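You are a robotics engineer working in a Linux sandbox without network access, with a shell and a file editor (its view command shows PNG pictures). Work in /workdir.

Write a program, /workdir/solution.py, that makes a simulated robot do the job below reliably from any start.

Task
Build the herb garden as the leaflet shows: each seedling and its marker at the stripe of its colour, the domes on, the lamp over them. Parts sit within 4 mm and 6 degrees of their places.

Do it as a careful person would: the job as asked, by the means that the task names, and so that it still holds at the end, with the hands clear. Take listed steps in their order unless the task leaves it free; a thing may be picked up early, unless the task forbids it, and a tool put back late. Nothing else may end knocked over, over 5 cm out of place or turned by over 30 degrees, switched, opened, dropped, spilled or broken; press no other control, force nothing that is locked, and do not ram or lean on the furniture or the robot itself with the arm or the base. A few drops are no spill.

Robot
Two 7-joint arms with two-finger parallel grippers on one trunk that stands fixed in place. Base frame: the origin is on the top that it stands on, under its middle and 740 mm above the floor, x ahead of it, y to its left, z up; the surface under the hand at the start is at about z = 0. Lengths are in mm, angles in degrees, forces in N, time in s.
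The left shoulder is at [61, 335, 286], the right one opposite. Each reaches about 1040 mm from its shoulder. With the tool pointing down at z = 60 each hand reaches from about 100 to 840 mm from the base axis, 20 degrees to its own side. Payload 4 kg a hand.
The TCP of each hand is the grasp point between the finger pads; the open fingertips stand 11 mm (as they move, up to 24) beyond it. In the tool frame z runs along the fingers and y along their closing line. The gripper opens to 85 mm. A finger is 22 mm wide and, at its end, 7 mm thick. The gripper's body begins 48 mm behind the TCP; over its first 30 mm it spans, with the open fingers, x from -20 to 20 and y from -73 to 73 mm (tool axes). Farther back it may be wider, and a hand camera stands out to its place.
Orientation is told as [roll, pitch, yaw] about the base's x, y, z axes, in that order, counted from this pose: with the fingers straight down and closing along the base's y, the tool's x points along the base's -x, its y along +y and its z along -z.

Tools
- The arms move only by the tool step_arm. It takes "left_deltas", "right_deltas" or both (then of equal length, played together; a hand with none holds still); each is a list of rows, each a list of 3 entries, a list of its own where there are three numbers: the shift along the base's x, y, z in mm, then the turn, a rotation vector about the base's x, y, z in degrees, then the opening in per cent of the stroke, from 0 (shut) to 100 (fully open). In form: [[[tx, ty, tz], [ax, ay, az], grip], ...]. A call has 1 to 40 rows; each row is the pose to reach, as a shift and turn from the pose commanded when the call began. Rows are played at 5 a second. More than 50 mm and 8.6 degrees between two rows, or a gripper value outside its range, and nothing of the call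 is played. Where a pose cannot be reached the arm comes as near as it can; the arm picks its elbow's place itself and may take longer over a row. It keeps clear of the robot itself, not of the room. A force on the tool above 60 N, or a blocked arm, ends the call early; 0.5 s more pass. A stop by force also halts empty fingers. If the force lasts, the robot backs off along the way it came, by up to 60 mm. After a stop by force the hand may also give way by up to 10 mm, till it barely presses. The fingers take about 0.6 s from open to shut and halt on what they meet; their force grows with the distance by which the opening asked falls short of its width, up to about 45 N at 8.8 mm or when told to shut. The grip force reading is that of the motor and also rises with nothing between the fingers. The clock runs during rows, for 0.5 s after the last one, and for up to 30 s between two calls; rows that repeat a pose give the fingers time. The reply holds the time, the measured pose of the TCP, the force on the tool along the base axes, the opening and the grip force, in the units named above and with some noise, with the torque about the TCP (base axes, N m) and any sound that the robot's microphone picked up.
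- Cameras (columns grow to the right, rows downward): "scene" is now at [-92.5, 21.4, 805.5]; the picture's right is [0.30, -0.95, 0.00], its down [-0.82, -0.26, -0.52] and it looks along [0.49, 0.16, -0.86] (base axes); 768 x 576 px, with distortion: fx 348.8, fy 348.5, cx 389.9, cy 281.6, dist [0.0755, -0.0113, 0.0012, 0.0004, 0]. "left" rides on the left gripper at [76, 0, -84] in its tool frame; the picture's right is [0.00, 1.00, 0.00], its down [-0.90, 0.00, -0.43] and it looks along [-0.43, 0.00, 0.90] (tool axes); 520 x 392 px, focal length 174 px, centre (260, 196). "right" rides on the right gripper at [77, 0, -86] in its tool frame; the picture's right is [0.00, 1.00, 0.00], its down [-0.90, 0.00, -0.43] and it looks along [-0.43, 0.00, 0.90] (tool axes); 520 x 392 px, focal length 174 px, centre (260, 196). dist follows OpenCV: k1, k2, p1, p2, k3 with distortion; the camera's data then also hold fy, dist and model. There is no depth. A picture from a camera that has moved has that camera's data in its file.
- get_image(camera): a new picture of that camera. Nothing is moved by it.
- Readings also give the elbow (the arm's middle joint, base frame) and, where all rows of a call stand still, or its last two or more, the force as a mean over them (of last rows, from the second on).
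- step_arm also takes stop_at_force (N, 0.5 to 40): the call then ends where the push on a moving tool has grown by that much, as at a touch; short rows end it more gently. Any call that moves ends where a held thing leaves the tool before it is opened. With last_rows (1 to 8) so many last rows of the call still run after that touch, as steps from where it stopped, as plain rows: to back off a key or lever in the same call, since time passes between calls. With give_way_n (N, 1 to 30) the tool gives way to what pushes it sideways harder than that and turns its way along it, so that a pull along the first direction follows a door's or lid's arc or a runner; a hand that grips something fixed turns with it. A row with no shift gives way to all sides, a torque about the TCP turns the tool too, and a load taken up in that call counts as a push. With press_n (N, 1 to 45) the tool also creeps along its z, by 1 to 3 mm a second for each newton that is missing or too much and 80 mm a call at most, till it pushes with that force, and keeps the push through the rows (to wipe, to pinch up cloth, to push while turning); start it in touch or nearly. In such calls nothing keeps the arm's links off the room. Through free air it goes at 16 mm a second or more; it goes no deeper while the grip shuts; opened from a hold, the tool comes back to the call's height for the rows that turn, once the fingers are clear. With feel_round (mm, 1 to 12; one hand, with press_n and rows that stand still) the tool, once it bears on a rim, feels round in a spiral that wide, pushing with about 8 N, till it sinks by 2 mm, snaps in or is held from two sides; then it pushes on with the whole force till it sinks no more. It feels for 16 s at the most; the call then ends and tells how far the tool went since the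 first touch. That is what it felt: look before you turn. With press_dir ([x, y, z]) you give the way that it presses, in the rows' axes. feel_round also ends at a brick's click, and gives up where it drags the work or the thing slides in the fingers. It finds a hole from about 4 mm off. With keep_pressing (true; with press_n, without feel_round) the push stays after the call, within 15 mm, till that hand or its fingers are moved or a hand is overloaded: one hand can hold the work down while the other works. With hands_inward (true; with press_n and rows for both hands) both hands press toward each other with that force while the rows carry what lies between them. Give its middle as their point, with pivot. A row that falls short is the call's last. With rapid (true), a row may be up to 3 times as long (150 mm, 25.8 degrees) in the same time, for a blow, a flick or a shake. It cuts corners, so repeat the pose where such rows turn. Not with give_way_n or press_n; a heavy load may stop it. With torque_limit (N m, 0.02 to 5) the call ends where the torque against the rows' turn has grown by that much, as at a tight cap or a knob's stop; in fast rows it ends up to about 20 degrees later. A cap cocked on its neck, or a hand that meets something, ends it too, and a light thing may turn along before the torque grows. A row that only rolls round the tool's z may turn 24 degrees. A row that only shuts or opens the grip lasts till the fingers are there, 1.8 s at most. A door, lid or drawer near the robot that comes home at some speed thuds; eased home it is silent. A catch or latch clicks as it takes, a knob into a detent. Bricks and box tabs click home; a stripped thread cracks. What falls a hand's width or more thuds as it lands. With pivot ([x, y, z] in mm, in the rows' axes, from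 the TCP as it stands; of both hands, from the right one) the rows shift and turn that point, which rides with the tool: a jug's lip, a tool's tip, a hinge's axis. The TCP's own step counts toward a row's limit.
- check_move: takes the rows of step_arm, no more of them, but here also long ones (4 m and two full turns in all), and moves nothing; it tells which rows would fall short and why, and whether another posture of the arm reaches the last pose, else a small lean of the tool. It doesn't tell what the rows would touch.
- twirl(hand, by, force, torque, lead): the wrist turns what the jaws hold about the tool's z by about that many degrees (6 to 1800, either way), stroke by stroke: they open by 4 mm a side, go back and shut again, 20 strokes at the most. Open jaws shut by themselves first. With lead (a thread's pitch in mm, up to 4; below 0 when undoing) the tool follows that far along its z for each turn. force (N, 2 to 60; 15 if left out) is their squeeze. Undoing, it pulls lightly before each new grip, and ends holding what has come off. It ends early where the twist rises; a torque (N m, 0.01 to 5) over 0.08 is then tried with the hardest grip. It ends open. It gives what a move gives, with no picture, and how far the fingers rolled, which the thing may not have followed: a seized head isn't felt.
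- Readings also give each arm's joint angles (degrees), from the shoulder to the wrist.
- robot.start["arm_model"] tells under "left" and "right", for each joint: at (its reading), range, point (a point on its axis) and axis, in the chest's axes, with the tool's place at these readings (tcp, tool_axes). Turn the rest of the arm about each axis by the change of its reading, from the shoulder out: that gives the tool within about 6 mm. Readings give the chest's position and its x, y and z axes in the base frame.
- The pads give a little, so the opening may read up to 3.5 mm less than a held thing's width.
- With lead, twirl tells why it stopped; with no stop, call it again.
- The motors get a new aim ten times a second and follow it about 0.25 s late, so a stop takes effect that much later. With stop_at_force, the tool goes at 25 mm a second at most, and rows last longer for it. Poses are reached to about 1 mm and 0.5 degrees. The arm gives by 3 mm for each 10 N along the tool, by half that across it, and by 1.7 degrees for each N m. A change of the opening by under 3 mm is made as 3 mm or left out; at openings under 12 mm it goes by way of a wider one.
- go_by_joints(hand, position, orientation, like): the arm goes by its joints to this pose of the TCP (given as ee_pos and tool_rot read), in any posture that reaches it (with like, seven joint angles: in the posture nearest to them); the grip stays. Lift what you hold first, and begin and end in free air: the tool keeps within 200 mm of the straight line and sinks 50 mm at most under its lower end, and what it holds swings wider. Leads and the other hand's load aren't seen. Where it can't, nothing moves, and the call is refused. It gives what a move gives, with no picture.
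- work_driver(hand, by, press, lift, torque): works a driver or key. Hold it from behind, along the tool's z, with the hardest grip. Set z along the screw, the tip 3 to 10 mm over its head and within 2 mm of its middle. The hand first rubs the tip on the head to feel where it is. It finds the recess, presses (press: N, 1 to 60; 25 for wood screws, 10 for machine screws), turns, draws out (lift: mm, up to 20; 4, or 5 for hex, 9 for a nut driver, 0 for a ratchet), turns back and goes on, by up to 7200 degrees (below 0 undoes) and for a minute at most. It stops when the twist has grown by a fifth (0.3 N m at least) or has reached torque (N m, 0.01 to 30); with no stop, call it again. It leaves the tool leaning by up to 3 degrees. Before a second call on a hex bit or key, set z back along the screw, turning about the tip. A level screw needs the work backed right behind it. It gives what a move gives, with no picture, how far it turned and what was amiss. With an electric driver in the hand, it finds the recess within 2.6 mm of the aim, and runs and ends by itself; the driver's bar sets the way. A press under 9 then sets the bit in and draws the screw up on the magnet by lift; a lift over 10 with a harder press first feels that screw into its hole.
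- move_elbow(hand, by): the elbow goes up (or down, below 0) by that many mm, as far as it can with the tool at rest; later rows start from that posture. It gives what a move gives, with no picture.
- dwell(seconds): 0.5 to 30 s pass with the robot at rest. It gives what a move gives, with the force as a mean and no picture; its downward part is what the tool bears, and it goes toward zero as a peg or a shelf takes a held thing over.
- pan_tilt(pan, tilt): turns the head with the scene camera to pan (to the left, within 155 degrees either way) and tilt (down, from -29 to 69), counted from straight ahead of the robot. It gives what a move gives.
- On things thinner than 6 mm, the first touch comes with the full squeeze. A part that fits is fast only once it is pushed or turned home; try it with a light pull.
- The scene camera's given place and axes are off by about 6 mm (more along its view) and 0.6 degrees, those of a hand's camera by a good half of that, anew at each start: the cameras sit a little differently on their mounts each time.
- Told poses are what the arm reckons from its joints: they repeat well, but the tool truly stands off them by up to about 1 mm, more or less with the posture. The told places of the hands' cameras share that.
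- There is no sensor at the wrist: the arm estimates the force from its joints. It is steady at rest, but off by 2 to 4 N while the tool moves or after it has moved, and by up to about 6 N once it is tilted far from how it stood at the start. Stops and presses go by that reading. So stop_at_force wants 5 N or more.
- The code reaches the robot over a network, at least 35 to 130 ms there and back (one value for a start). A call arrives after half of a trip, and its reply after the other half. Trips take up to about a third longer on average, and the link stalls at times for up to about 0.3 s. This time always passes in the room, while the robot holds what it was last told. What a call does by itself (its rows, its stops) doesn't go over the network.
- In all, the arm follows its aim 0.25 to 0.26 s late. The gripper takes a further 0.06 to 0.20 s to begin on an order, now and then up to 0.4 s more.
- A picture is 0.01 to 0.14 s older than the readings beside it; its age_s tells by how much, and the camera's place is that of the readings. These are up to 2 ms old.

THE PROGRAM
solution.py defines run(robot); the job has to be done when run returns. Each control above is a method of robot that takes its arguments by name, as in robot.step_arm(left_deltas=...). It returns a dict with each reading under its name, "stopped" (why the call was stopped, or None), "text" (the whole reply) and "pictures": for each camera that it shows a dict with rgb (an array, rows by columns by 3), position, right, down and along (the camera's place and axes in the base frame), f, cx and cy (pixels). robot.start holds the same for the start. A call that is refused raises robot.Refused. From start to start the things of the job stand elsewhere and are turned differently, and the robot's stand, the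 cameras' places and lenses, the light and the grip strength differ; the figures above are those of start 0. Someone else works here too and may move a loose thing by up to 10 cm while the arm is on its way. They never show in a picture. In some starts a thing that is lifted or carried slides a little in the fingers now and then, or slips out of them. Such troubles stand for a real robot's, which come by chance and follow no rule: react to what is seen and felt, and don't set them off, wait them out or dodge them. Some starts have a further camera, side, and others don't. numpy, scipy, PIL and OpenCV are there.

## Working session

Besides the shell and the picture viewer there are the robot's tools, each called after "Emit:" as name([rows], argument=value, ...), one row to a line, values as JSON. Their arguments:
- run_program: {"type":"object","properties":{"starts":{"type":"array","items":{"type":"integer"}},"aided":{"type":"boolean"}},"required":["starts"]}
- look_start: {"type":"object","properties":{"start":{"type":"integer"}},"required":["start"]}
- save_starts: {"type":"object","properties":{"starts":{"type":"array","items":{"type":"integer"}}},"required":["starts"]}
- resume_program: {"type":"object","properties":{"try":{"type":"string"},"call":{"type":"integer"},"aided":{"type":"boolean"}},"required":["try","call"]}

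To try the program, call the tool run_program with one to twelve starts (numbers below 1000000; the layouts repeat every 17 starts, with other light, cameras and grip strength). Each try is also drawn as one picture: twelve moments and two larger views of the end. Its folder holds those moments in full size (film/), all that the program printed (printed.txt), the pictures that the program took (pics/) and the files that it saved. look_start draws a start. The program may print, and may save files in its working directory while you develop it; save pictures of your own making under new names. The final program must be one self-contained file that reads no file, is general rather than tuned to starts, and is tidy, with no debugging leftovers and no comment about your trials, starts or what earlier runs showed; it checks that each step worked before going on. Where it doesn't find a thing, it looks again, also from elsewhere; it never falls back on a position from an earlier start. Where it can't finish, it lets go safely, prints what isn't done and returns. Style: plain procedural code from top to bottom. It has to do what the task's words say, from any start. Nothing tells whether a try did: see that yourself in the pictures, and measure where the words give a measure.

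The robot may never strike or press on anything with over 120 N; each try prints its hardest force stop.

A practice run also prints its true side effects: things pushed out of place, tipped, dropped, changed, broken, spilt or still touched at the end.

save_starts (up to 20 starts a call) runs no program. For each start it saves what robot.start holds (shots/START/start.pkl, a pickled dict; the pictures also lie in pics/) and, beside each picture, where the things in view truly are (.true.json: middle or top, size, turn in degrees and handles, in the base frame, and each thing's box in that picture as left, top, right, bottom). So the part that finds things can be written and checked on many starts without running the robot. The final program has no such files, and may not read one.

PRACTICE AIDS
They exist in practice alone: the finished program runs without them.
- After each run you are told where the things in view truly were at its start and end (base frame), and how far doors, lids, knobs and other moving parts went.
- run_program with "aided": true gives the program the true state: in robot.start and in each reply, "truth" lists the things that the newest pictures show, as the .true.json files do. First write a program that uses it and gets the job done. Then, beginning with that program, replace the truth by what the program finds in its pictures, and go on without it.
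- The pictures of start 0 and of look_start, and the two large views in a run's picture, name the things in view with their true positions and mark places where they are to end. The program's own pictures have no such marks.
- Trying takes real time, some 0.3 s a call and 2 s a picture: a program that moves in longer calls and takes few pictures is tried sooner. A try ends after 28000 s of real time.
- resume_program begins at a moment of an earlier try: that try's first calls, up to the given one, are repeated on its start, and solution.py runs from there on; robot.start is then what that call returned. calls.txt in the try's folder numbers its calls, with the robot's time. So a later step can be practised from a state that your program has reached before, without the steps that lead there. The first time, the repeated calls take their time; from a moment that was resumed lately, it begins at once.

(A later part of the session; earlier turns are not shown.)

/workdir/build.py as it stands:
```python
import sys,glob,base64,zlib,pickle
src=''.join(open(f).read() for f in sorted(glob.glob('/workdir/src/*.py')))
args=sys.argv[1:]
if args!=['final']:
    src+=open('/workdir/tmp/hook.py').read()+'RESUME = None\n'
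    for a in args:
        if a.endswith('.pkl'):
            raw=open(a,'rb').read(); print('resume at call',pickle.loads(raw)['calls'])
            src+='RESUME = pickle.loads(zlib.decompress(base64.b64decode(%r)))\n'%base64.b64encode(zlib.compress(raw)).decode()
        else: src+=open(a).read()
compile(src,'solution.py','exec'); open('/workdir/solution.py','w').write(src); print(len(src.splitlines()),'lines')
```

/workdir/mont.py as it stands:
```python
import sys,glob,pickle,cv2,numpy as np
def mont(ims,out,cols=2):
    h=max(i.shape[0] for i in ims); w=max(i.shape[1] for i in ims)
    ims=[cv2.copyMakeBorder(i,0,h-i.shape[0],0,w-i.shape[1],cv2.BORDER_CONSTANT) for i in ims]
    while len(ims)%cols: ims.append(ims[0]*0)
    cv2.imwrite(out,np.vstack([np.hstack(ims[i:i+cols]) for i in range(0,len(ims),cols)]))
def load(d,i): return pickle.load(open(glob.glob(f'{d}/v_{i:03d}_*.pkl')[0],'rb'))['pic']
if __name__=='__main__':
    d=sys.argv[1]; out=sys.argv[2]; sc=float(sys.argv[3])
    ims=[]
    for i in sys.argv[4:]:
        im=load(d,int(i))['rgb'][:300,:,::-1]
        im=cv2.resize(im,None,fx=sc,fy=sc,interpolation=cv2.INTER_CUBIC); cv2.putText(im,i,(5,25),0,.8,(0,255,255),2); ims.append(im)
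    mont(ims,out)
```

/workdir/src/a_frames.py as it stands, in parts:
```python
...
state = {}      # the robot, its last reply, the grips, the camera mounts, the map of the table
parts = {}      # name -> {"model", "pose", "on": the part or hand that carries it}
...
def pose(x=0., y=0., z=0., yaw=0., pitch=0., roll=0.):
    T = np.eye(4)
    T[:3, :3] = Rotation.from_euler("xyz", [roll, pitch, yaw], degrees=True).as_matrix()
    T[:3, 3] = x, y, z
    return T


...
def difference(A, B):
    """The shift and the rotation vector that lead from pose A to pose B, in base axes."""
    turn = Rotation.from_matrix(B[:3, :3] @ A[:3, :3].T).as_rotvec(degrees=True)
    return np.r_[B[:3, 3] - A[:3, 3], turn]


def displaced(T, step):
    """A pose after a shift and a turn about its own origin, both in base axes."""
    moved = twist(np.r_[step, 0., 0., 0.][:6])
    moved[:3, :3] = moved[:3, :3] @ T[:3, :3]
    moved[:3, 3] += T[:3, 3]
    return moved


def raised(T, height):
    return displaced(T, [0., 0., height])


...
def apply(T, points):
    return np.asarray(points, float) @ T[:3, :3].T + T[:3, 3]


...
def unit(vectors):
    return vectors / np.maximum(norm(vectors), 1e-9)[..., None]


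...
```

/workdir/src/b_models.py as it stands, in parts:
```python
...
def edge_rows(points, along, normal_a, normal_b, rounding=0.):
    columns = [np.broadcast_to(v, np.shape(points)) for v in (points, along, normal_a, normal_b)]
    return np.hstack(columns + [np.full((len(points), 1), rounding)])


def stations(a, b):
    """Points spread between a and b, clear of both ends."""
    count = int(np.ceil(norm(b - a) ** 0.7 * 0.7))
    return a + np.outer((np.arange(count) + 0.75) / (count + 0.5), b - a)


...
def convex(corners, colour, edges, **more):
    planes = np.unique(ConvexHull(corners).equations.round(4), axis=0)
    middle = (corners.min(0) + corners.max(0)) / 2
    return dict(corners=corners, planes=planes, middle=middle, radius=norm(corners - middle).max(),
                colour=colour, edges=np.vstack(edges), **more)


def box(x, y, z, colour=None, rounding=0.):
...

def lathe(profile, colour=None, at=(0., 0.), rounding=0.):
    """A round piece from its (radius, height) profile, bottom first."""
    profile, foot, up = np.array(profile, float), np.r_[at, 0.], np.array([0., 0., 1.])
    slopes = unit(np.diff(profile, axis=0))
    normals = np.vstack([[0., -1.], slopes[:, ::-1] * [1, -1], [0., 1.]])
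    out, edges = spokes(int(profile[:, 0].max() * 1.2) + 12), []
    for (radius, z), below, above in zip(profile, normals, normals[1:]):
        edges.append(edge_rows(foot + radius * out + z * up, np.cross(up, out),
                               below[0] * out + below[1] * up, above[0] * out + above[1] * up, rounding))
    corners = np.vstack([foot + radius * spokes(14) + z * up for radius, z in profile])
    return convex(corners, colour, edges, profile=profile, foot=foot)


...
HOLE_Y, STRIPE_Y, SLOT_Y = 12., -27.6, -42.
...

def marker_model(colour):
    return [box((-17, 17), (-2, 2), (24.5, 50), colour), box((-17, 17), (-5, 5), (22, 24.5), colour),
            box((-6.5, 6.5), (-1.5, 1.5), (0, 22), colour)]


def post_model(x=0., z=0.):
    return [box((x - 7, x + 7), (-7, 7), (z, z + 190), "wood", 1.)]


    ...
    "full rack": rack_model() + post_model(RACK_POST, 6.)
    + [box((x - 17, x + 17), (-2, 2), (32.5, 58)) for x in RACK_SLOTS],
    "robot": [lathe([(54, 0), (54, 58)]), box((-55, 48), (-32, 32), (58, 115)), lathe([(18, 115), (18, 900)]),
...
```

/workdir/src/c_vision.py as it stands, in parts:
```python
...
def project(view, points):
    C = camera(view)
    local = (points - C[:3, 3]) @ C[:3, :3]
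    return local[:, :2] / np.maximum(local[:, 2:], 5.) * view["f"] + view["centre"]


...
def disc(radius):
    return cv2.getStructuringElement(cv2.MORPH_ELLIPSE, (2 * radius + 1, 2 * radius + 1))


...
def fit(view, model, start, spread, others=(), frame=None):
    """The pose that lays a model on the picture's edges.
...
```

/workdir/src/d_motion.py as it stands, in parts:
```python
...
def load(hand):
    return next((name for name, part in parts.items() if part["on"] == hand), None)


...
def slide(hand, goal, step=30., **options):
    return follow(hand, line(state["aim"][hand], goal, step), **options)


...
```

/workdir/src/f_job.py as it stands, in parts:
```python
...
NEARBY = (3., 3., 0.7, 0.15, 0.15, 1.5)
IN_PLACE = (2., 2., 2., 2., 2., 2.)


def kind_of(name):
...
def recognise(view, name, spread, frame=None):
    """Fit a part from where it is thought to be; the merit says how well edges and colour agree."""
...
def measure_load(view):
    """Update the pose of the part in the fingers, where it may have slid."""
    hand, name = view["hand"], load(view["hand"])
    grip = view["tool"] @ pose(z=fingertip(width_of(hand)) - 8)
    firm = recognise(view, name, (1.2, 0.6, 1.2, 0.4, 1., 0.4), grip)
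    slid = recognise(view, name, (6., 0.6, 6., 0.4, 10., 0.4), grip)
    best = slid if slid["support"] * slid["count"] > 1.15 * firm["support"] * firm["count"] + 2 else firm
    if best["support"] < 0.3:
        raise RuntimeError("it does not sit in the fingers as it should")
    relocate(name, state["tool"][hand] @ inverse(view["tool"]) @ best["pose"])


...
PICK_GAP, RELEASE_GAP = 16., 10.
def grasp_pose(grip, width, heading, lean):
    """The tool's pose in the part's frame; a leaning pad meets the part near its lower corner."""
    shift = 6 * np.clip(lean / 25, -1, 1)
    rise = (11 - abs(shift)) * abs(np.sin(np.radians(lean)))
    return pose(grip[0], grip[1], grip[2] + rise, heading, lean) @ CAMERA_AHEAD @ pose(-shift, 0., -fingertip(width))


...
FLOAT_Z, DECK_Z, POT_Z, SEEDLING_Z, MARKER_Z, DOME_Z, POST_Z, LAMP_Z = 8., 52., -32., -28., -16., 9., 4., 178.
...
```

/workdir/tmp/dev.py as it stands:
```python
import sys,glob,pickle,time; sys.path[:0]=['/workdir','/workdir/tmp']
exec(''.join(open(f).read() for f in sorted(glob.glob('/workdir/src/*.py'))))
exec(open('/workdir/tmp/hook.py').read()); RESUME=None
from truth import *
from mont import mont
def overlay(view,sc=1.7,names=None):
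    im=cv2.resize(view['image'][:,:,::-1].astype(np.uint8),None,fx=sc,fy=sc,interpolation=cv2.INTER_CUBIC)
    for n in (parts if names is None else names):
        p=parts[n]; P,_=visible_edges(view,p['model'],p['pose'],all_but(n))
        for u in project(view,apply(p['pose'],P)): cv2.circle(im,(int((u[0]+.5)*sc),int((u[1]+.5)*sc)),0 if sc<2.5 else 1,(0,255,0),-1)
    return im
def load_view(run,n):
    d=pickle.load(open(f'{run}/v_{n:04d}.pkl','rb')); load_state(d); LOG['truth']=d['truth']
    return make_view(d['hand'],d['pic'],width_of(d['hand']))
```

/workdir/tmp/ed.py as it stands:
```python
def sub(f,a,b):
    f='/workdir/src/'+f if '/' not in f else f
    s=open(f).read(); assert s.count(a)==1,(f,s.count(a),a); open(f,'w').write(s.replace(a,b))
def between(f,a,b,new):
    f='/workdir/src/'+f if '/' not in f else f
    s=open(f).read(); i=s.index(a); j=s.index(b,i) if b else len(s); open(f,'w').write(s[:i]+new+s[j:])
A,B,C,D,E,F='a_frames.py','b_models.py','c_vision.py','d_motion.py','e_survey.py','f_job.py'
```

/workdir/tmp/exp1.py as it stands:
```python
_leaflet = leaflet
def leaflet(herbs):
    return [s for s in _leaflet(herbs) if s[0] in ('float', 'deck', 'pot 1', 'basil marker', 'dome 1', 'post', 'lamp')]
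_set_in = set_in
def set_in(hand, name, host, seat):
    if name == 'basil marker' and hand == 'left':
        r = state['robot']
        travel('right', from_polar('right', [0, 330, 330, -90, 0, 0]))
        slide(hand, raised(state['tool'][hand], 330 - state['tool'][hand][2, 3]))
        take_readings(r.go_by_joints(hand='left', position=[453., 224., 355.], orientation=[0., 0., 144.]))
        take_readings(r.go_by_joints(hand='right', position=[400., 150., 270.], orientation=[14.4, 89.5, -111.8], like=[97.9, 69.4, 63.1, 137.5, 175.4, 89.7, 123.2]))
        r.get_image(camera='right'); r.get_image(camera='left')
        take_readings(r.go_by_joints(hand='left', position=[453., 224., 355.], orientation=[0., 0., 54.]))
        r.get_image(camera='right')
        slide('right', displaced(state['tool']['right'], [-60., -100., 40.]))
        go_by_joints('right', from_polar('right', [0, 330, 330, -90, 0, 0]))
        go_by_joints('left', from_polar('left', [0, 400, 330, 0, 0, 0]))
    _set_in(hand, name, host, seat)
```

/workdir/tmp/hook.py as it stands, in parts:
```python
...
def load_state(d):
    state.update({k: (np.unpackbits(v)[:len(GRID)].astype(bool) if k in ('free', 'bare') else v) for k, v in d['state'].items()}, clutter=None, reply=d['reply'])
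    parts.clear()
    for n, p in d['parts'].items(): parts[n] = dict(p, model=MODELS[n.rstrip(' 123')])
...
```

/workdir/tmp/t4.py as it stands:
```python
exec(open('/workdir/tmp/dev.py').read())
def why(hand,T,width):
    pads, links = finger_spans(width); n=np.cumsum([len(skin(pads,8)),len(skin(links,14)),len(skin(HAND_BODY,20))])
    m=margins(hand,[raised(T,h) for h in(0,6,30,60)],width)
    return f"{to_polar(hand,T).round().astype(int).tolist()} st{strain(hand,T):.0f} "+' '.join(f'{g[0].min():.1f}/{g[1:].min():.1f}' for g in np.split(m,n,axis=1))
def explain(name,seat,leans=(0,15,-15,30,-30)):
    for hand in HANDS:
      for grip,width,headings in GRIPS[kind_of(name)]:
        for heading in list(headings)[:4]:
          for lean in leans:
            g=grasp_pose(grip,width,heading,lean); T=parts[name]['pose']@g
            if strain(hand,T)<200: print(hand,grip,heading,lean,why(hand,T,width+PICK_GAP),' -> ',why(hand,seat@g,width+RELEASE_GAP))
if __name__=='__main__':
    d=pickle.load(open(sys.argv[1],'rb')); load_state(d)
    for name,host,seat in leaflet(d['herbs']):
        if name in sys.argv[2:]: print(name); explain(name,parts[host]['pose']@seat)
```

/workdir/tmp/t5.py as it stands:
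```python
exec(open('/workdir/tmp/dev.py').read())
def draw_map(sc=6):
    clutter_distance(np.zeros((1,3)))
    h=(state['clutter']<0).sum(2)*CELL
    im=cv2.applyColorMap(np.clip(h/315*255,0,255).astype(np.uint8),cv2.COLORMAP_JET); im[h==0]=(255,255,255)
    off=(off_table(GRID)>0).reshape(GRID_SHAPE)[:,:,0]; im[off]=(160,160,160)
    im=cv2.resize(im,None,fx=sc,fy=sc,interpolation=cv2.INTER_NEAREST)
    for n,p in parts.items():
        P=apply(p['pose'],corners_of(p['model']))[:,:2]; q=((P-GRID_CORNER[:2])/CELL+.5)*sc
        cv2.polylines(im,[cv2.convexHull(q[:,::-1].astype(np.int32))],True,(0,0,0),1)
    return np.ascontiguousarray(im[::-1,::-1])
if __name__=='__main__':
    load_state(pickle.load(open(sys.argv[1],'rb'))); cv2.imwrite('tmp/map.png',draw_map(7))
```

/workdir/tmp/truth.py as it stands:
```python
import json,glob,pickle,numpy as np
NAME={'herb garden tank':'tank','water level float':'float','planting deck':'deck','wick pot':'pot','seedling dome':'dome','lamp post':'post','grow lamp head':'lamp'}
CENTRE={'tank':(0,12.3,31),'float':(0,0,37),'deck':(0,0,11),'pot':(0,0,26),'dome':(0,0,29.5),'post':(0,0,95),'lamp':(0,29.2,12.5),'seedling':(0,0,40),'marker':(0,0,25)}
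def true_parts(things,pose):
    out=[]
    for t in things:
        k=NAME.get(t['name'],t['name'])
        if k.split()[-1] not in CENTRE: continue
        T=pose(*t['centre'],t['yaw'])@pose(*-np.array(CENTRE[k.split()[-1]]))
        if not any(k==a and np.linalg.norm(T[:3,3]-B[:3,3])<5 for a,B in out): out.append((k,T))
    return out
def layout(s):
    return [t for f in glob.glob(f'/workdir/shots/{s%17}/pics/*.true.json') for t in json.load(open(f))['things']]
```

```bash
cd /workdir && grep -E "^==|depth|seated|grasp|^[a-z]" runs/012_start21/printed.txt | cut -c1-150 | head -16; awk '/== basil marker/{f=1} f' runs/012_start21/printed.txt | head -42 | cut -c1-150; ls runs/012_start21/v_*| tr '\n' ' ' | sed 's/runs.012_start21.//g'
```

```text
== deck call 53 t 109 wall 153
    grasp deck left [15.0, 352.0, 35.0, 3.0, 15.0, 0.0] at [40.0, -37.0, 34.0] 0.1s
   depth 0 [-0.9  0.7  1.4 -0.   0.  -0. ]
   seated deck 0.94 [-0.2  0.2  1.2 -0.1  0.2 -0. ]
== pot 1 call 78 t 153 wall 251
    grasp pot 1 left [-71.0, 652.0, 64.0, -115.0, 0.0, -0.0] at [0.0, 0.0, 64.0] 0.6s
   depth 0 [ 0.7 -0.4 -1.5  0.1 -0.   0.2]
   seated pot 1 0.93 [ 0.2 -0.4 -0.8  0.1 -0.   0. ]
== basil marker call 97 t 183 wall 315
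    grasp basil marker left [-30.0, 525.0, 63.0, -58.0, 15.0, 0.0] at [3.0, 0.0, 55.0] 0.1s
   depth 0 [-0.1  0.4 17.5  0.  -0.1  0.1]
   depth 1 [-0.1 -0.5 21.4 -0.1  0.4  0.1]
   depth 2 [-0.4  0.1 16.6  0.1 -0.4 -0.2]
   depth 3 [-0.2 -0.4 21.5 -0.3  0.3  0.1]
   depth 4 [ 0.1  0.5 12.8  0.2 -0.3  0.2]
   depth 5 [-0.1 -0.6 10.2  0.1  0.1 -0.3]
== basil marker call 97 t 183 wall 315
    grasp basil marker left [-30.0, 525.0, 63.0, -58.0, 15.0, 0.0] at [3.0, 0.0, 55.0] 0.1s
  #98 step l t185 n4 [326.3, 57.8, 280.4] [0.2, -0.3, 14.7] F[-0.3, 0.7, -0.5] w20.0 q[16, 15, -37, 97, 10, 71, 109] 
  #99 go_b l t187 n0 [326.6, 57.0, 280.2] [0.4, -0.1, 15.3] F[-0.6, 1.3, 0.2] w20.0 q[44, 12, -3, 98, 1, 70, 118] 
  #100 step l t191 n16 [511.4, 146.6, 125.1] [-0.2, -15.2, 92.2] F[-0.3, 0.4, 2.4] w20.0 q[41, 40, 18, 86, 2, 62, 61] 
  #101 picture left
    rec basil marker sp3.0 m0.77 s0.95 n86 d[-0.6, -0.1, -0.0, -0.0, 0.0, -0.0]
  #102 step l t192 n1 [510.2, 146.8, 124.6] [-0.2, -15.1, 92.1] F[0.9, -0.4, 1.4] w20.0 q[41, 40, 18, 87, 2, 61, 61] 
  #103 step l t195 n12 [510.6, 147.0, 66.4] [-0.2, -15.1, 92.2] F[-0.5, -0.1, 1.6] w20.0 q[41, 46, 18, 90, 0, 54, 60] 
  #104 picture left
    rec basil marker sp3.0 m0.79 s0.89 n86 d[0.1, 0.1, -0.1, 0.0, -0.0, 0.4]
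  #105 step l t196 n2 [510.5, 146.8, 63.3] [-0.2, -15.1, 92.7] F[0.0, 0.2, 2.0] w20.0 q[41, 46, 18, 90, 0, 53, 60] 
  #106 step l t198 n2 [510.5, 146.8, 63.2] [-0.2, -15.1, 92.7] F[-0.1, 0.1, 2.0] w4.0 q[41, 46, 18, 90, 0, 53, 60] 
  #107 step l t200 n6 [510.4, 146.7, 123.5] [0.1, -15.0, 92.5] F[0.1, 0.1, -0.1] w4.0 q[41, 41, 18, 86, 2, 62, 61] 
  #108 step r t204 n19 [389.8, -330.8, 330.1] [0.1, -0.1, 89.9] F[0.1, -1.2, 1.1] w16.7 q[8, 3, 10, 99, -1, 78, -89] 
  #109 step l t206 n7 [510.3, 147.1, 330.1] [0.1, -15.1, 92.5] F[0.8, 0.7, 0.6] w4.0 q[40, 30, 19, 64, 4, 94, 65] 
  #110 go_b l t209 n0 [452.8, 223.7, 355.0] [0.0, -0.1, 144.0] F[-0.2, -0.3, -0.1] w4.0 q[36, 13, 28, 83, -6, 85, 28] 
  #111 go_b r t218 n0 [399.9, 150.0, 270.1] [4.3, 89.1, -122.0] F[0.1, 2.6, 1.2] w16.7 q[38, 47, -23, 138, -1, -92, 17] 
  #112 picture right
  #113 picture left
  #114 go_b l t223 n0 [452.7, 224.5, 355.4] [0.0, 0.0, 54.1] F[0.0, 2.1, -1.1] w4.0 q[-15, 17, -42, 82, 11, 85, 100] 
  #115 picture right
  #116 step r t224 n5 [379.2, 115.2, 284.1] [15.0, 89.4, -111.3] F[0.2, 2.3, 0.1] w16.7 q[28, 50, -38, 145, -1, -98, 28] 
  #117 go_b r t234 n0 [389.9, -330.1, 330.1] [0.1, -0.1, 89.9] F[0.4, 1.4, 0.9] w16.7 q[1, 3, 2, 99, 0, 78, -90] 
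  #118 go_b l t240 n0 [460.2, 329.7, 330.0] [0.0, 0.0, 179.7] F[0.4, -0.6, -0.4] w4.0 q[-1, 13, -1, 88, 0, 80, 0] 
  #119 step l t244 n19 [272.2, 54.0, 158.6] [-0.2, -15.1, 90.3] F[-0.7, 0.2, 2.2] w4.0 q[40, 28, -27, 106, 21, 65, 12] 
  #120 picture left
    rec basil marker sp1.2 m0.75 s0.96 n37 d[-0.3, 0.9, 0.5, -0.1, 0.0, -0.0]
    rec basil marker sp6.0 m0.76 s0.93 n38 d[-0.3, 5.0, -1.5, 3.5, 0.0, -0.0]
    rec deck sp3.0 m0.96 s0.96 n229 d[0.3, 0.2, -0.1, 0.0, -0.0, -0.0]
  #121 step l t245 n1 [272.4, 53.9, 148.6] [-0.1, -15.1, 90.4] F[-1.1, -0.8, 1.5] w4.0 q[40, 29, -27, 106, 22, 63, 12] 
  #122 step l t247 n6 [272.7, 54.2, 119.8] [-0.1, -15.1, 90.4] F[0.1, 0.1, 0.7] w4.0 q[41, 32, -26, 108, 23, 59, 10] 
  #123 picture left
    rec basil marker sp1.2 m0.77 s0.87 n40 d[-0.6, 0.9, 0.2, 0.4, 0.1, -0.0]
    rec basil marker sp6.0 m0.72 s0.95 n50 d[-0.6, -5.3, -1.7, -11.3, 0.0, -0.0]
    rec deck sp3.0 m0.95 s0.95 n189 d[-0.0, -0.1, 0.2, -0.1, 0.0, -0.1]
  #124 step l t249 n4 [272.9, 48.0, 118.8] [-0.3, -26.4, 90.1] F[1.0, 0.1, 1.9] w4.0 q[48, 39, -23, 99, 25, 72, 7] 
  #125 step l t251 n14 [272.7, 48.4, 110.9] [-0.2, -26.4, 90.1] F[0.2, -0.1, 2.1] w4.0 q[48, 40, -23, 99, 25, 71, 6] stopped in row 6 (left hand): the
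   depth 0 [-0.1  0.4 17.5  0.  -0.1  0.1]
  #126 step l t252 n3 [273.3, 48.4, 119.3] [-0.3, -26.3, 90.1] F[0.5, 0.7, 0.7] w4.0 q[48, 39, -23, 99, 25, 72, 7] 
  #127 picture left
    rec basil marker sp1.2 m0.62 s0.86 n50 d[-0.9, -0.8, -1.1, 0.0, 0.2, 0.0]
v_0055.pkl v_0058.pkl v_0064.pkl v_0067.pkl v_0078.pkl v_0081.pkl v_0084.pkl v_0089.pkl v_0092.pkl v_0097.pkl v_0101.pkl v_0104.pkl v_0112.pkl v_0113.pkl v_0115.pkl v_0120.pkl v_0123.pkl v_0127.pkl v_0131.pkl v_0135.pkl v_0139.pkl v_0143.pkl v_0147.pkl v_0151.pkl v_0155.pkl v_0159.pkl v_0163.pkl v_0167.pkl v_0171.pkl v_0175.pkl v_0179.pkl v_0183.pkl v_0187.pkl v_0191.pkl v_0195.pkl v_0199.pkl 
```

```bash
cd /workdir && cat > tmp/t6.py <<'EOF'
exec(open('/workdir/tmp/dev.py').read())
ims=[]
for n in (112,115,113,123):
    d=pickle.load(open(f'runs/012_start21/v_{n:04d}.pkl','rb')); v=load_view('runs/012_start21',n)
    c=project(v,apply(parts['basil marker']['pose'],[[0,0,22.]]))[0].astype(int); print(c)
    x0,y0=max(c[0]-35,0),max(c[1]-45,0); x1,y1=x0+70,y0+90
    v['image']=np.clip(v['image']*1.3,0,255)
    for names in ([],['basil marker']):
        ims.append(overlay(v,6,names)[y0*6:y1*6,x0*6:x1*6].copy())
mont(ims,'tmp/a.png',4)
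EOF
python3 tmp/t6.py
```

```text
[268 137]
[262 137]
[256 209]
[256 209]
```

View /workdir/tmp/a.png

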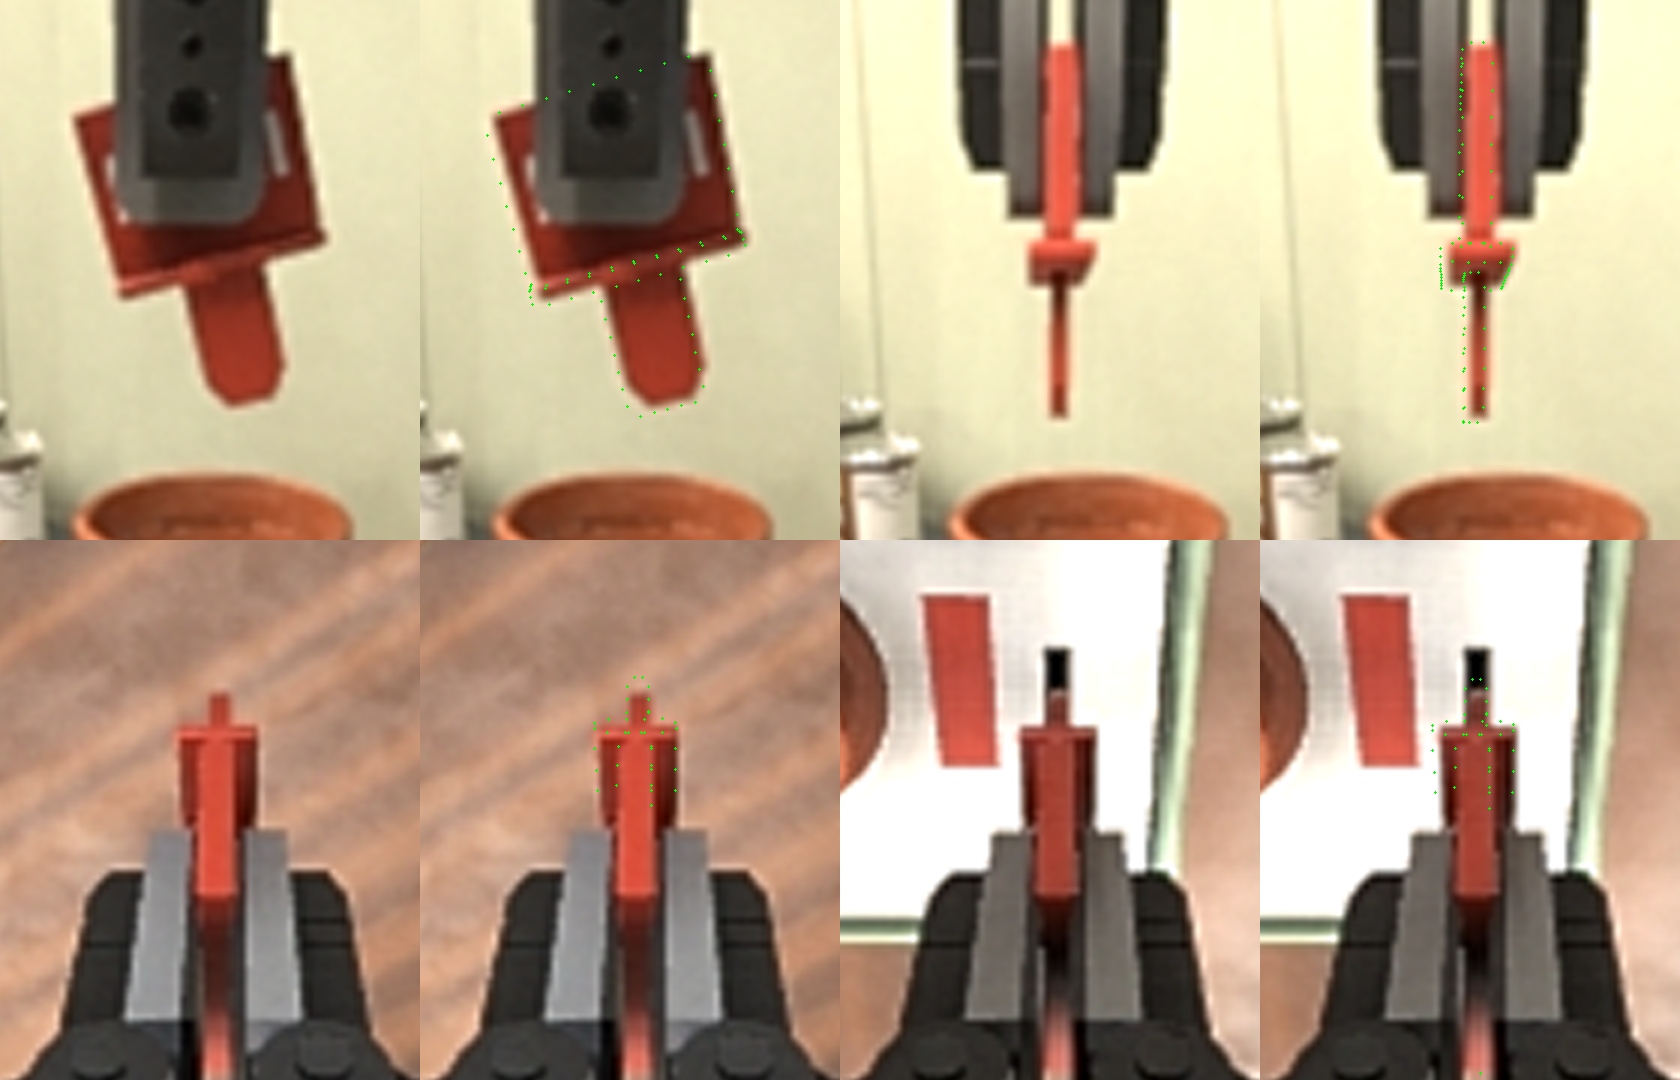

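```bash
cd /workdir && python3 - <<'EOF'
exec(open('tmp/ed.py').read())
sub(B,'def lathe(','''def plate(contour, thickness, colour):
    """An upright flat piece from its (x, z) contour, counterclockwise."""
    corners, face = np.insert(np.array(contour, float), 1, 0., axis=1), np.array([0., thickness / 2, 0.])
    sides = np.roll(corners, -1, axis=0) - corners
    normals, edges = unit(np.cross(sides, -face)), []
    for corner, side, normal, before in zip(corners, sides, normals, np.roll(normals, 1, axis=0)):
        edges.append(edge_rows(stations(corner - face, corner + face), unit(face), normal, before))
        edges += [edge_rows(stations(corner, corner + side) + out, unit(side), normal, unit(out)) for out in (face, -face)]
    return convex(np.vstack([corners + face, corners - face]), colour, edges)


def lathe(''')
EOF
cat > tmp/t6.py <<'EOF'
exec(open('/workdir/tmp/dev.py').read())
def mk(p):
    L,t,top_,fz,fw,sw,st,tw,ch,z0,L2=p; c='red'
    return [box((-L,L),(-t,t),(fz,top_),c),box((-L2,L2),(-fw,fw),(22,fz),c),plate([(-tw,z0),(tw,z0),(sw,z0+ch),(sw,22),(-sw,22),(-sw,z0+ch)],2*st,c)]
p=np.array([16.5,2,50,24,4.5,6.5,1.25,4,5,0,16.5])
cases=[]
for run,n in (('012',112),('012',115),('012',113),('012',104),('011',190)):
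    v=load_view(f'runs/{run}_start21',n); T=parts['basil marker']['pose']; others=['rack'] if n in(104,190) else []
    if n in (112,115):
        v['clear']=v['clear']&~(cv2.dilate(((v['image'].max(2)-v['image'].min(2)<14)&(v['image'].mean(2)<150)).astype(np.uint8),disc(1))>0)
    cases.append((v,T,others,dict(state['mount']),{k:dict(x) for k,x in parts.items()}))
def cost(p,show=False):
    m=mk(p); tot=0
    for i,(v,T,others,mo,pa) in enumerate(cases):
        state['mount']=mo; parts.update(pa)
        r=fit(v,m,T,(.8,.8,.8,.5,.5,.5),others)
        W=apply(r['pose'],r['points']); miss=((r['pixels']-project(v,W))*r['normals']).sum(1)
        w=r['weights']>0.1; c=np.minimum(miss[w]**2,1).mean(); tot+=c
        if show: print(round(c,3),round(r['support'],2),round(r['count']),difference(T,r['pose']).round(1))
    return tot
best=cost(p,True)
for step in (.4,.2,.2,.1):
    for i in range(len(p)):
        for sg in (1,-1):
            while True:
                q=p.copy(); q[i]+=sg*step; c=cost(q)
                if c<best-1e-3: best,p=c,q
                else: break
    print(p.round(2),best)
cost(p,True)
EOF
python3 tmp/t6.py
```

```text
0.127 0.91 72 [ 0.6 -0.3  1.  -0.   0.1  0. ]
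0.08 0.97 89 [ 0.6 -0.5  0.7 -0.2  0.1 -0.2]
0.132 0.94 44 [-0.5 -0.1  0.4 -0.2 -0.1  0. ]
0.168 0.85 85 [ 0.2 -0.3  0.5  0.1 -0.2  0.2]
0.266 0.74 86 [-0.4 -0.5  0.2  0.3 -0.1  0.2]
[16.5   2.   50.8  24.4   4.9   6.9   1.25  3.6   4.6   0.   16.5 ] 0.4977393860711028
[16.3   2.2  50.6  24.4   4.9   6.7   1.25  3.6   4.6  -0.2  16.3 ] 0.3968383173710025
[16.3   2.2  50.6  24.4   4.9   6.7   1.25  3.4   4.6  -0.2  16.3 ] 0.3954321273929884
[16.3   2.1  50.8  24.4   4.8   6.7   1.25  3.4   4.6  -0.1  16.3 ] 0.35934730855274233
0.05 0.97 70 [ 0.4 -0.5  1.   0.1  0.1 -0. ]
0.068 0.96 86 [ 0.8 -0.2  0.6 -0.   0.1 -0.3]
0.032 0.98 41 [-0.2 -0.3  0.1 -0.2 -0.1 -0. ]
0.098 0.89 85 [ 0.1 -0.3 -0.1  0.2 -0.   0.1]
0.112 0.86 86 [-0.2 -0.   0.2  0.1 -0.3  0.1]
```

```bash
cd /workdir && python3 - <<'EOF'
exec(open('tmp/ed.py').read())
between(B,'def marker_model(','def post_model(','''def marker_model(colour):
    stem = [(-3.4, 0), (3.4, 0), (6.6, 4.6), (6.6, 22), (-6.6, 22), (-6.6, 4.6)]
    return [box((-16.2, 16.2), (-2, 2), (24.4, 50.6), colour), box((-16.2, 16.2), (-4.7, 4.7), (22, 24.4), colour),
            plate(stem, 2.5, colour)]


''')
sub(B,'box((x - 17, x + 17), (-2, 2), (32.5, 58))','box((x - 16.2, x + 16.2), (-2, 2), (32.4, 58.6))')
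between(F,'    firm = recognise(view, name, (1.2','    if best["support"] < 0.3:','''    best = recognise(view, name, FIRM, grip)
    for spread in (SHIFTED, TURNED):
        found = recognise(view, name, spread, grip) if best["support"] < 0.85 else best
        best = found if found["support"] > best["support"] + 0.12 else best
''')
sub(F,'IN_PLACE = (2., 2., 2., 2., 2., 2.)\n','''IN_PLACE = (2., 2., 2., 2., 2., 2.)
FIRM, SHIFTED, TURNED = (1., 0.6, 1., 0.4, 1., 0.4), (5., 0.6, 5., 0.4, 1.5, 0.4), (6., 0.6, 6., 0.4, 10., 0.4)
''')
sub('tmp/exp1.py',"if name == 'basil marker' and hand == 'left':","if name == 'post' and hand == 'left':")
sub('tmp/exp1.py',"slide(hand, raised(state['tool'][hand], 330 - state['tool'][hand][2, 3]))","slide(hand, raised(state['tool'][hand], 400 - state['tool'][hand][2, 3]))")
s=open('tmp/exp1.py').read().replace('224., 355.','224., 470.').replace("[0, 400, 330, 0, 0, 0]","[0, 400, 430, 0, 0, 0]").replace("displaced(state['tool']['right'], [-60., -100., 40.])","displaced(state['tool']['right'], [-20., -60., 20.])"); open('tmp/exp1.py','w').write(s)
EOF
python3 build.py runs/012_start21/s_basil_marker.pkl tmp/exp1.py
```

```text
resume at call 97
1549 lines
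```

Emit:
resume_program(try="012_start21", call=97, aided=true)

```text
start 21: the program ran to its end; ended at 228 s after 29 calls; force stops 0; side effects: none; picture: runs/013_start21/film.png
truly, at the start (base frame, mm): herb garden tank middle [327.0, -23.0, 31.0], turned -90.0 degrees; water level float middle [159.0, 59.0, 37.0], turned -168.0 degrees; planting deck middle [301.0, 350.0, 11.0], turned 109.0 degrees; wick pot middle [184.0, -118.0, 26.0], turned -97.0 degrees; basil seedling middle [371.0, -363.0, 40.0], turned 142.0 degrees; basil marker middle [511.0, 150.0, 33.0], turned -88.0 degrees; seedling dome middle [490.0, -263.0, 30.0], turned -100.0 degrees; wick pot middle [270.0, -287.0, 26.0], turned -116.0 degrees; thyme seedling middle [287.0, -550.0, 40.0], turned 92.0 degrees; thyme marker middle [507.0, 254.0, 33.0], turned -88.0 degrees; seedling dome middle [651.0, -350.0, 30.0], turned 3.0 degrees; wick pot middle [306.0, -461.0, 26.0], turned 48.0 degrees; chives seedling middle [389.0, -211.0, 40.0], turned 180.0 degrees; chives marker middle [509.0, 202.0, 33.0], turned -88.0 degrees; seedling dome middle [594.0, -457.0, 30.0], turned -10.0 degrees; lamp post middle [505.0, 304.0, 101.0], turned -88.0 degrees
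truly, at the end (base frame, mm): herb garden tank middle [327.0, -23.0, 31.0], turned -90.0 degrees; water level float middle [351.0, -141.0, 45.0], turned 150.0 degrees; planting deck middle [315.0, -22.0, 63.0], turned -90.0 degrees; wick pot middle [184.0, -118.0, 26.0], turned -97.0 degrees; basil seedling middle [371.0, -363.0, 40.0], turned 142.0 degrees; basil marker middle [273.0, 58.0, 61.0], turned -90.0 degrees; seedling dome middle [490.0, -263.0, 30.0], turned -100.0 degrees; wick pot middle [327.0, 57.0, 46.0], turned -93.0 degrees; thyme seedling middle [287.0, -550.0, 40.0], turned 92.0 degrees; thyme marker middle [507.0, 254.0, 33.0], turned -88.0 degrees; seedling dome middle [651.0, -350.0, 30.0], turned 3.0 degrees; wick pot middle [306.0, -461.0, 26.0], turned 48.0 degrees; chives seedling middle [389.0, -211.0, 40.0], turned 180.0 degrees; chives marker middle [509.0, 202.0, 33.0], turned -88.0 degrees; seedling dome middle [594.0, -457.0, 30.0], turned -10.0 degrees; lamp post middle [505.0, 304.0, 101.0], turned -88.0 degrees
, 0.7] w4.0 q[68, 29, 14, 111, 2, 52, 34] 
  #114 step l t210 n14 [272.3, 56.1, 91.2] [0.0, -13.7, 89.8] F[-0.1, -0.6, 2.9] w4.0 q[69, 32, 15, 112, 0, 48, 35] stopped in row 13 (left hand): the force on the tool changed by as much as was asked; the commanded pose now lies on the row's line, as far along as the tool got
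   depth 0 [-0.6 -0.6 -0.4 -0.1  0.  -0.3]
  #115 step l t211 n2 [272.3, 56.1, 91.1] [0.0, -13.7, 89.8] F[-0.2, -0.1, 2.5] w14.1 q[69, 32, 15, 112, 0, 48, 35] 
  #116 step l t212 n6 [272.6, 56.4, 145.9] [-0.1, -13.6, 89.8] F[0.5, -0.5, -1.1] w14.1 q[69, 26, 15, 109, 2, 57, 34] 
  #117 picture left
    rec deck sp3.0 m0.92 s0.92 n213 d[-0.4, 0.0, 0.0, -0.0, 0.0, 0.0]
    rec basil marker sp2.0 m0.82 s0.90 n81 d[-0.6, 0.1, -0.2, 0.1, -0.0, -0.2]
   seated basil marker 0.9 [-0.6  0.1 -0.2  0.1 -0.  -0.2]
== dome 1 call 117 t 212 wall 186
    grasp dome 1 right [2.0, 470.0, 44.0, 111.0, 30.0, -0.0] at [-2.0, 4.0, 44.0] 0.6s
dome 1: no free way for the right hand
  #118 step l t215 n2 [272.6, 56.4, 145.9] [0.0, -13.7, 89.8] F[0.8, -0.3, -1.5] w24.0 q[69, 26, 15, 109, 2, 57, 34] 
  #119 step l t217 n7 [272.3, 56.3, 216.2] [-0.1, -13.6, 89.8] F[1.0, 0.5, -0.4] w24.0 q[70, 19, 15, 103, 3, 70, 34] 
  #120 step r t218 n2 [305.1, -535.7, 330.1] [0.2, -0.1, -130.0] F[-0.3, 1.3, 1.6] w26.8 q[-16, 1, 25, 101, 0, 78, 91] 
    grasp dome 1 right [2.0, 470.0, 44.0, 111.0, 30.0, -0.0] at [-2.0, 4.0, 44.0] 0.6s
dome 1: no free way for the right hand
  #121 step l t220 n2 [272.4, 56.4, 215.7] [0.0, -13.7, 89.8] F[0.5, 1.1, -0.3] w34.1 q[70, 20, 15, 103, 3, 70, 34] 
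  #122 step r t221 n2 [305.1, -535.7, 330.1] [0.2, -0.1, -130.0] F[-0.3, 1.3, 1.5] w36.7 q[-16, 1, 25, 101, 0, 78, 91] 
    grasp dome 1 right [2.0, 470.0, 44.0, 111.0, 30.0, -0.0] at [-2.0, 4.0, 44.0] 0.5s
dome 1: no free way for the right hand
  #123 step l t224 n2 [272.4, 56.4, 215.7] [0.0, -13.7, 89.8] F[0.5, 1.1, -0.3] w44.0 q[70, 20, 15, 103, 3, 70, 34] 
  #124 step r t225 n2 [305.1, -535.7, 330.1] [0.2, -0.1, -130.0] F[-0.2, 1.2, 1.5] w46.9 q[-16, 1, 25, 101, 0, 78, 91] 
    grasp dome 1 right [2.0, 470.0, 44.0, 111.0, 30.0, -0.0] at [-2.0, 4.0, 44.0] 0.5s
dome 1: no free way for the right hand
  #125 step l t227 n2 [272.4, 56.4, 215.7] [0.0, -13.7, 89.8] F[0.5, 1.1, -0.3] w53.9 q[70, 20, 15, 103, 3, 70, 34] 
  #126 step r t228 n2 [305.1, -535.7, 330.1] [0.2, -0.1, -130.0] F[-0.2, 1.2, 1.5] w57.2 q[-16, 1, 25, 101, 0, 78, 91] 
Not done: the dome 1 and all steps after it.
== end t 228 wall 209
```

```bash
cd /workdir && python3 tmp/t5.py runs/013_start21/s_dome_1.pkl; cat > tmp/t6.py <<'EOF'
exec(open('/workdir/tmp/t4.py').read().split("if __name__")[0])
d=pickle.load(open('runs/013_start21/s_dome_1.pkl','rb')); load_state(d)
print({n:parts[n]['pose'][:3,3].round().tolist() for n in parts if 'dome' in n})
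name='dome 1'; seat=parts['deck']['pose']@pose(-80,HOLE_Y,DOME_Z)
for heading in range(0,360,45):
    for lean in (0,15):
        g=grasp_pose((0,0,22),56.6,heading,lean); T=parts[name]['pose']@g
        print(heading,lean,why('right',T,56.6+PICK_GAP),' -> ',why('right',seat@g,56.6+RELEASE_GAP))
EOF
python3 tmp/t6.py; grep -E "#(1|2|3|[0-9]|1[0-9]|2[0-2]) (step|go)" runs/011_start21/printed.txt | cut -c1-130
```

```text
{'dome 1': [593.0, -457.0, -0.0], 'dome 2': [652.0, -351.0, -0.0], 'dome 3': [490.0, -264.0, -0.0]}
0 0 [-13, 548, 41, 7, 0, 0] st0 8.7/8.7 12.1/-10.5 -16.5/-16.5 -58.2/-60.3  ->  [55, 471, 103, -145, 0, 0] st1 5.9/11.2 37.9/43.9 168.7/174.7 151.8/151.7
0 15 [-13, 630, 44, 6, 15, 0] st0 8.7/8.7 -6.6/-10.5 -16.5/-16.5 -72.5/-72.5  ->  [49, 406, 105, -139, 15, 0] st0 5.5/11.2 34.0/40.0 148.0/154.0 177.3/177.3
45 0 [-13, 548, 41, 52, 0, 0] st0 8.1/6.2 -10.5/-10.5 -16.5/-16.5 -58.2/-60.3  ->  [55, 471, 103, -100, 0, 0] st0 10.8/11.9 37.9/43.9 168.7/174.7 151.8/151.7
45 15 [-7, 602, 44, 46, 15, 0] st0 8.0/1.7 -10.5/-10.5 -16.5/-16.5 -60.2/-65.3  ->  [45, 463, 105, -90, 15, 0] st0 11.2/13.6 34.9/40.0 147.9/149.3 187.1/188.2
90 0 [-13, 548, 41, 97, 0, 0] st0 8.6/3.3 -10.5/-10.5 -16.5/-16.5 -58.2/-60.3  ->  [55, 471, 103, -55, 0, 0] st0 13.5/19.5 37.9/43.9 166.6/166.6 151.8/151.7
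90 15 [-5, 545, 44, 88, 15, 0] st0 8.1/8.1 1.8/-10.5 -14.7/-16.5 -20.7/-29.5  ->  [48, 521, 105, -48, 15, 0] st0 13.4/19.4 44.4/50.4 132.4/132.4 174.0/175.2
135 0 [-13, 548, 41, 142, 0, 0] st1 8.1/8.1 18.0/5.9 -16.5/-16.5 -58.2/-60.3  ->  [55, 471, 103, -10, 0, 0] st0 10.8/11.9 37.9/43.9 168.7/174.7 151.8/151.7
135 15 [-8, 487, 44, 136, 15, 0] st0 8.0/8.0 19.3/23.1 0.4/-15.1 2.3/-13.7  ->  [54, 551, 105, -9, 15, 0] st0 11.2/13.6 34.9/40.0 147.7/153.7 166.2/161.3
180 0 [-13, 548, 41, -173, 0, 0] st119 8.7/8.7 12.1/-10.5 -16.5/-16.5 -58.2/-60.3  ->  [55, 471, 103, 35, 0, 0] st0 5.9/11.2 37.9/43.9 168.7/174.7 151.8/151.7
180 15 [-15, 467, 44, -172, 15, 0] st113 8.7/8.7 19.8/8.4 -10.2/-16.5 -11.2/-23.0  ->  [60, 540, 105, 30, 15, 0] st0 5.5/11.2 34.0/40.0 147.8/153.8 132.6/130.5
225 0 [-13, 548, 41, -128, 0, 0] st0 8.1/6.2 -10.5/-10.5 -16.5/-16.5 -58.2/-60.3  ->  [55, 471, 103, 80, 0, 0] st0 10.8/11.9 37.9/43.9 168.7/174.7 151.8/151.7
225 15 [-21, 502, 44, -121, 15, 0] st0 8.0/8.0 -10.5/-10.5 -16.5/-16.5 -50.3/-52.6  ->  [65, 492, 105, 70, 15, 0] st0 11.8/11.8 34.0/40.0 147.9/153.9 110.1/110.3
270 0 [-13, 548, 41, -83, 0, 0] st0 8.6/3.3 -10.5/-10.5 -16.5/-16.5 -58.2/-60.3  ->  [55, 471, 103, 125, 0, 0] st0 13.5/19.5 37.9/43.9 168.7/174.7 151.8/151.7
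270 15 [-22, 564, 44, -75, 15, 0] st0 8.1/1.0 -10.5/-10.5 -16.5/-16.5 -72.5/-72.5  ->  [64, 430, 105, 116, 15, 0] st0 13.4/19.4 34.0/40.0 148.1/154.1 111.6/111.6
315 0 [-13, 548, 41, -38, 0, 0] st0 8.1/8.1 18.0/5.9 -16.5/-16.5 -58.2/-60.3  ->  [55, 471, 103, 170, 0, 0] st116 10.8/11.9 37.9/43.9 168.7/174.7 151.8/151.7
315 15 [-18, 615, 44, -33, 15, 0] st0 8.0/8.0 -0.8/-10.2 -16.5/-16.5 -72.5/-72.5  ->  [58, 391, 105, 167, 15, 0] st8 11.8/11.8 34.0/40.0 148.1/154.1 142.6/142.6
  #1 go_b l t3 n0 [390.0, 329.9, 330.2] [-0.1, -0.1, 79.9] F[0.2, 0.2, -0.4] w85.1 q[-4, 3, -4, 99, 0, 78, 100] 
  #2 go_b r t6 n0 [390.1, -329.8, 329.7] [0.1, 0.0, -79.9] F[0.3, 2.2, 0.1] w85.1 q[-6, 3, -6, 99, 0, 78, 100] 
  #5 step l t9 n8 [366.2, 73.2, 340.4] [-0.1, 0.0, 140.1] F[-1.4, 0.2, -0.5] w85.1 q[71, 14, 40, 88, -9, 82, 10] 
  #7 step l t11 n6 [561.2, 17.3, 340.0] [-0.1, 0.2, -171.7] F[-0.7, 1.1, 0.3] w85.1 q[46, 44, 45, 40, -31, 103, -26] 
  #9 step l t14 n11 [614.5, 252.6, 340.3] [0.2, -0.2, -88.0] F[-1.5, 0.0, -0.1] w85.1 q[32, 43, 62, 52, -38, 102, -78] 
  #11 step l t17 n12 [390.2, 329.0, 339.3] [0.0, 0.4, 179.9] F[1.1, 0.8, 0.3] w85.1 q[47, 2, 50, 99, -2, 79, 3] 
  #13 step r t20 n8 [366.1, -72.5, 340.1] [0.0, 0.0, -140.3] F[1.2, -1.2, 1.0] w85.1 q[71, 14, 40, 87, -9, 82, 9] 
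  #15 step r t22 n6 [560.8, -18.3, 339.8] [0.2, -0.1, 171.9] F[0.8, 1.0, 1.5] w85.1 q[46, 45, 45, 40, -31, 103, -26] 
  #17 step r t24 n11 [614.3, -252.8, 340.2] [-0.1, 0.1, 87.8] F[0.9, 2.5, 1.4] w85.1 q[32, 43, 62, 52, -38, 102, -78] 
  #19 step r t27 n9 [403.9, -489.9, 339.6] [-0.1, 0.1, 145.3] F[0.2, 0.5, 0.8] w85.1 q[20, 13, 57, 92, -11, 82, 3] 
  #21 step r t29 n5 [389.6, -329.3, 340.2] [0.1, -0.2, -180.0] F[0.7, -0.5, 0.7] w85.1 q[39, 2, 41, 98, -2, 80, 3] 
```

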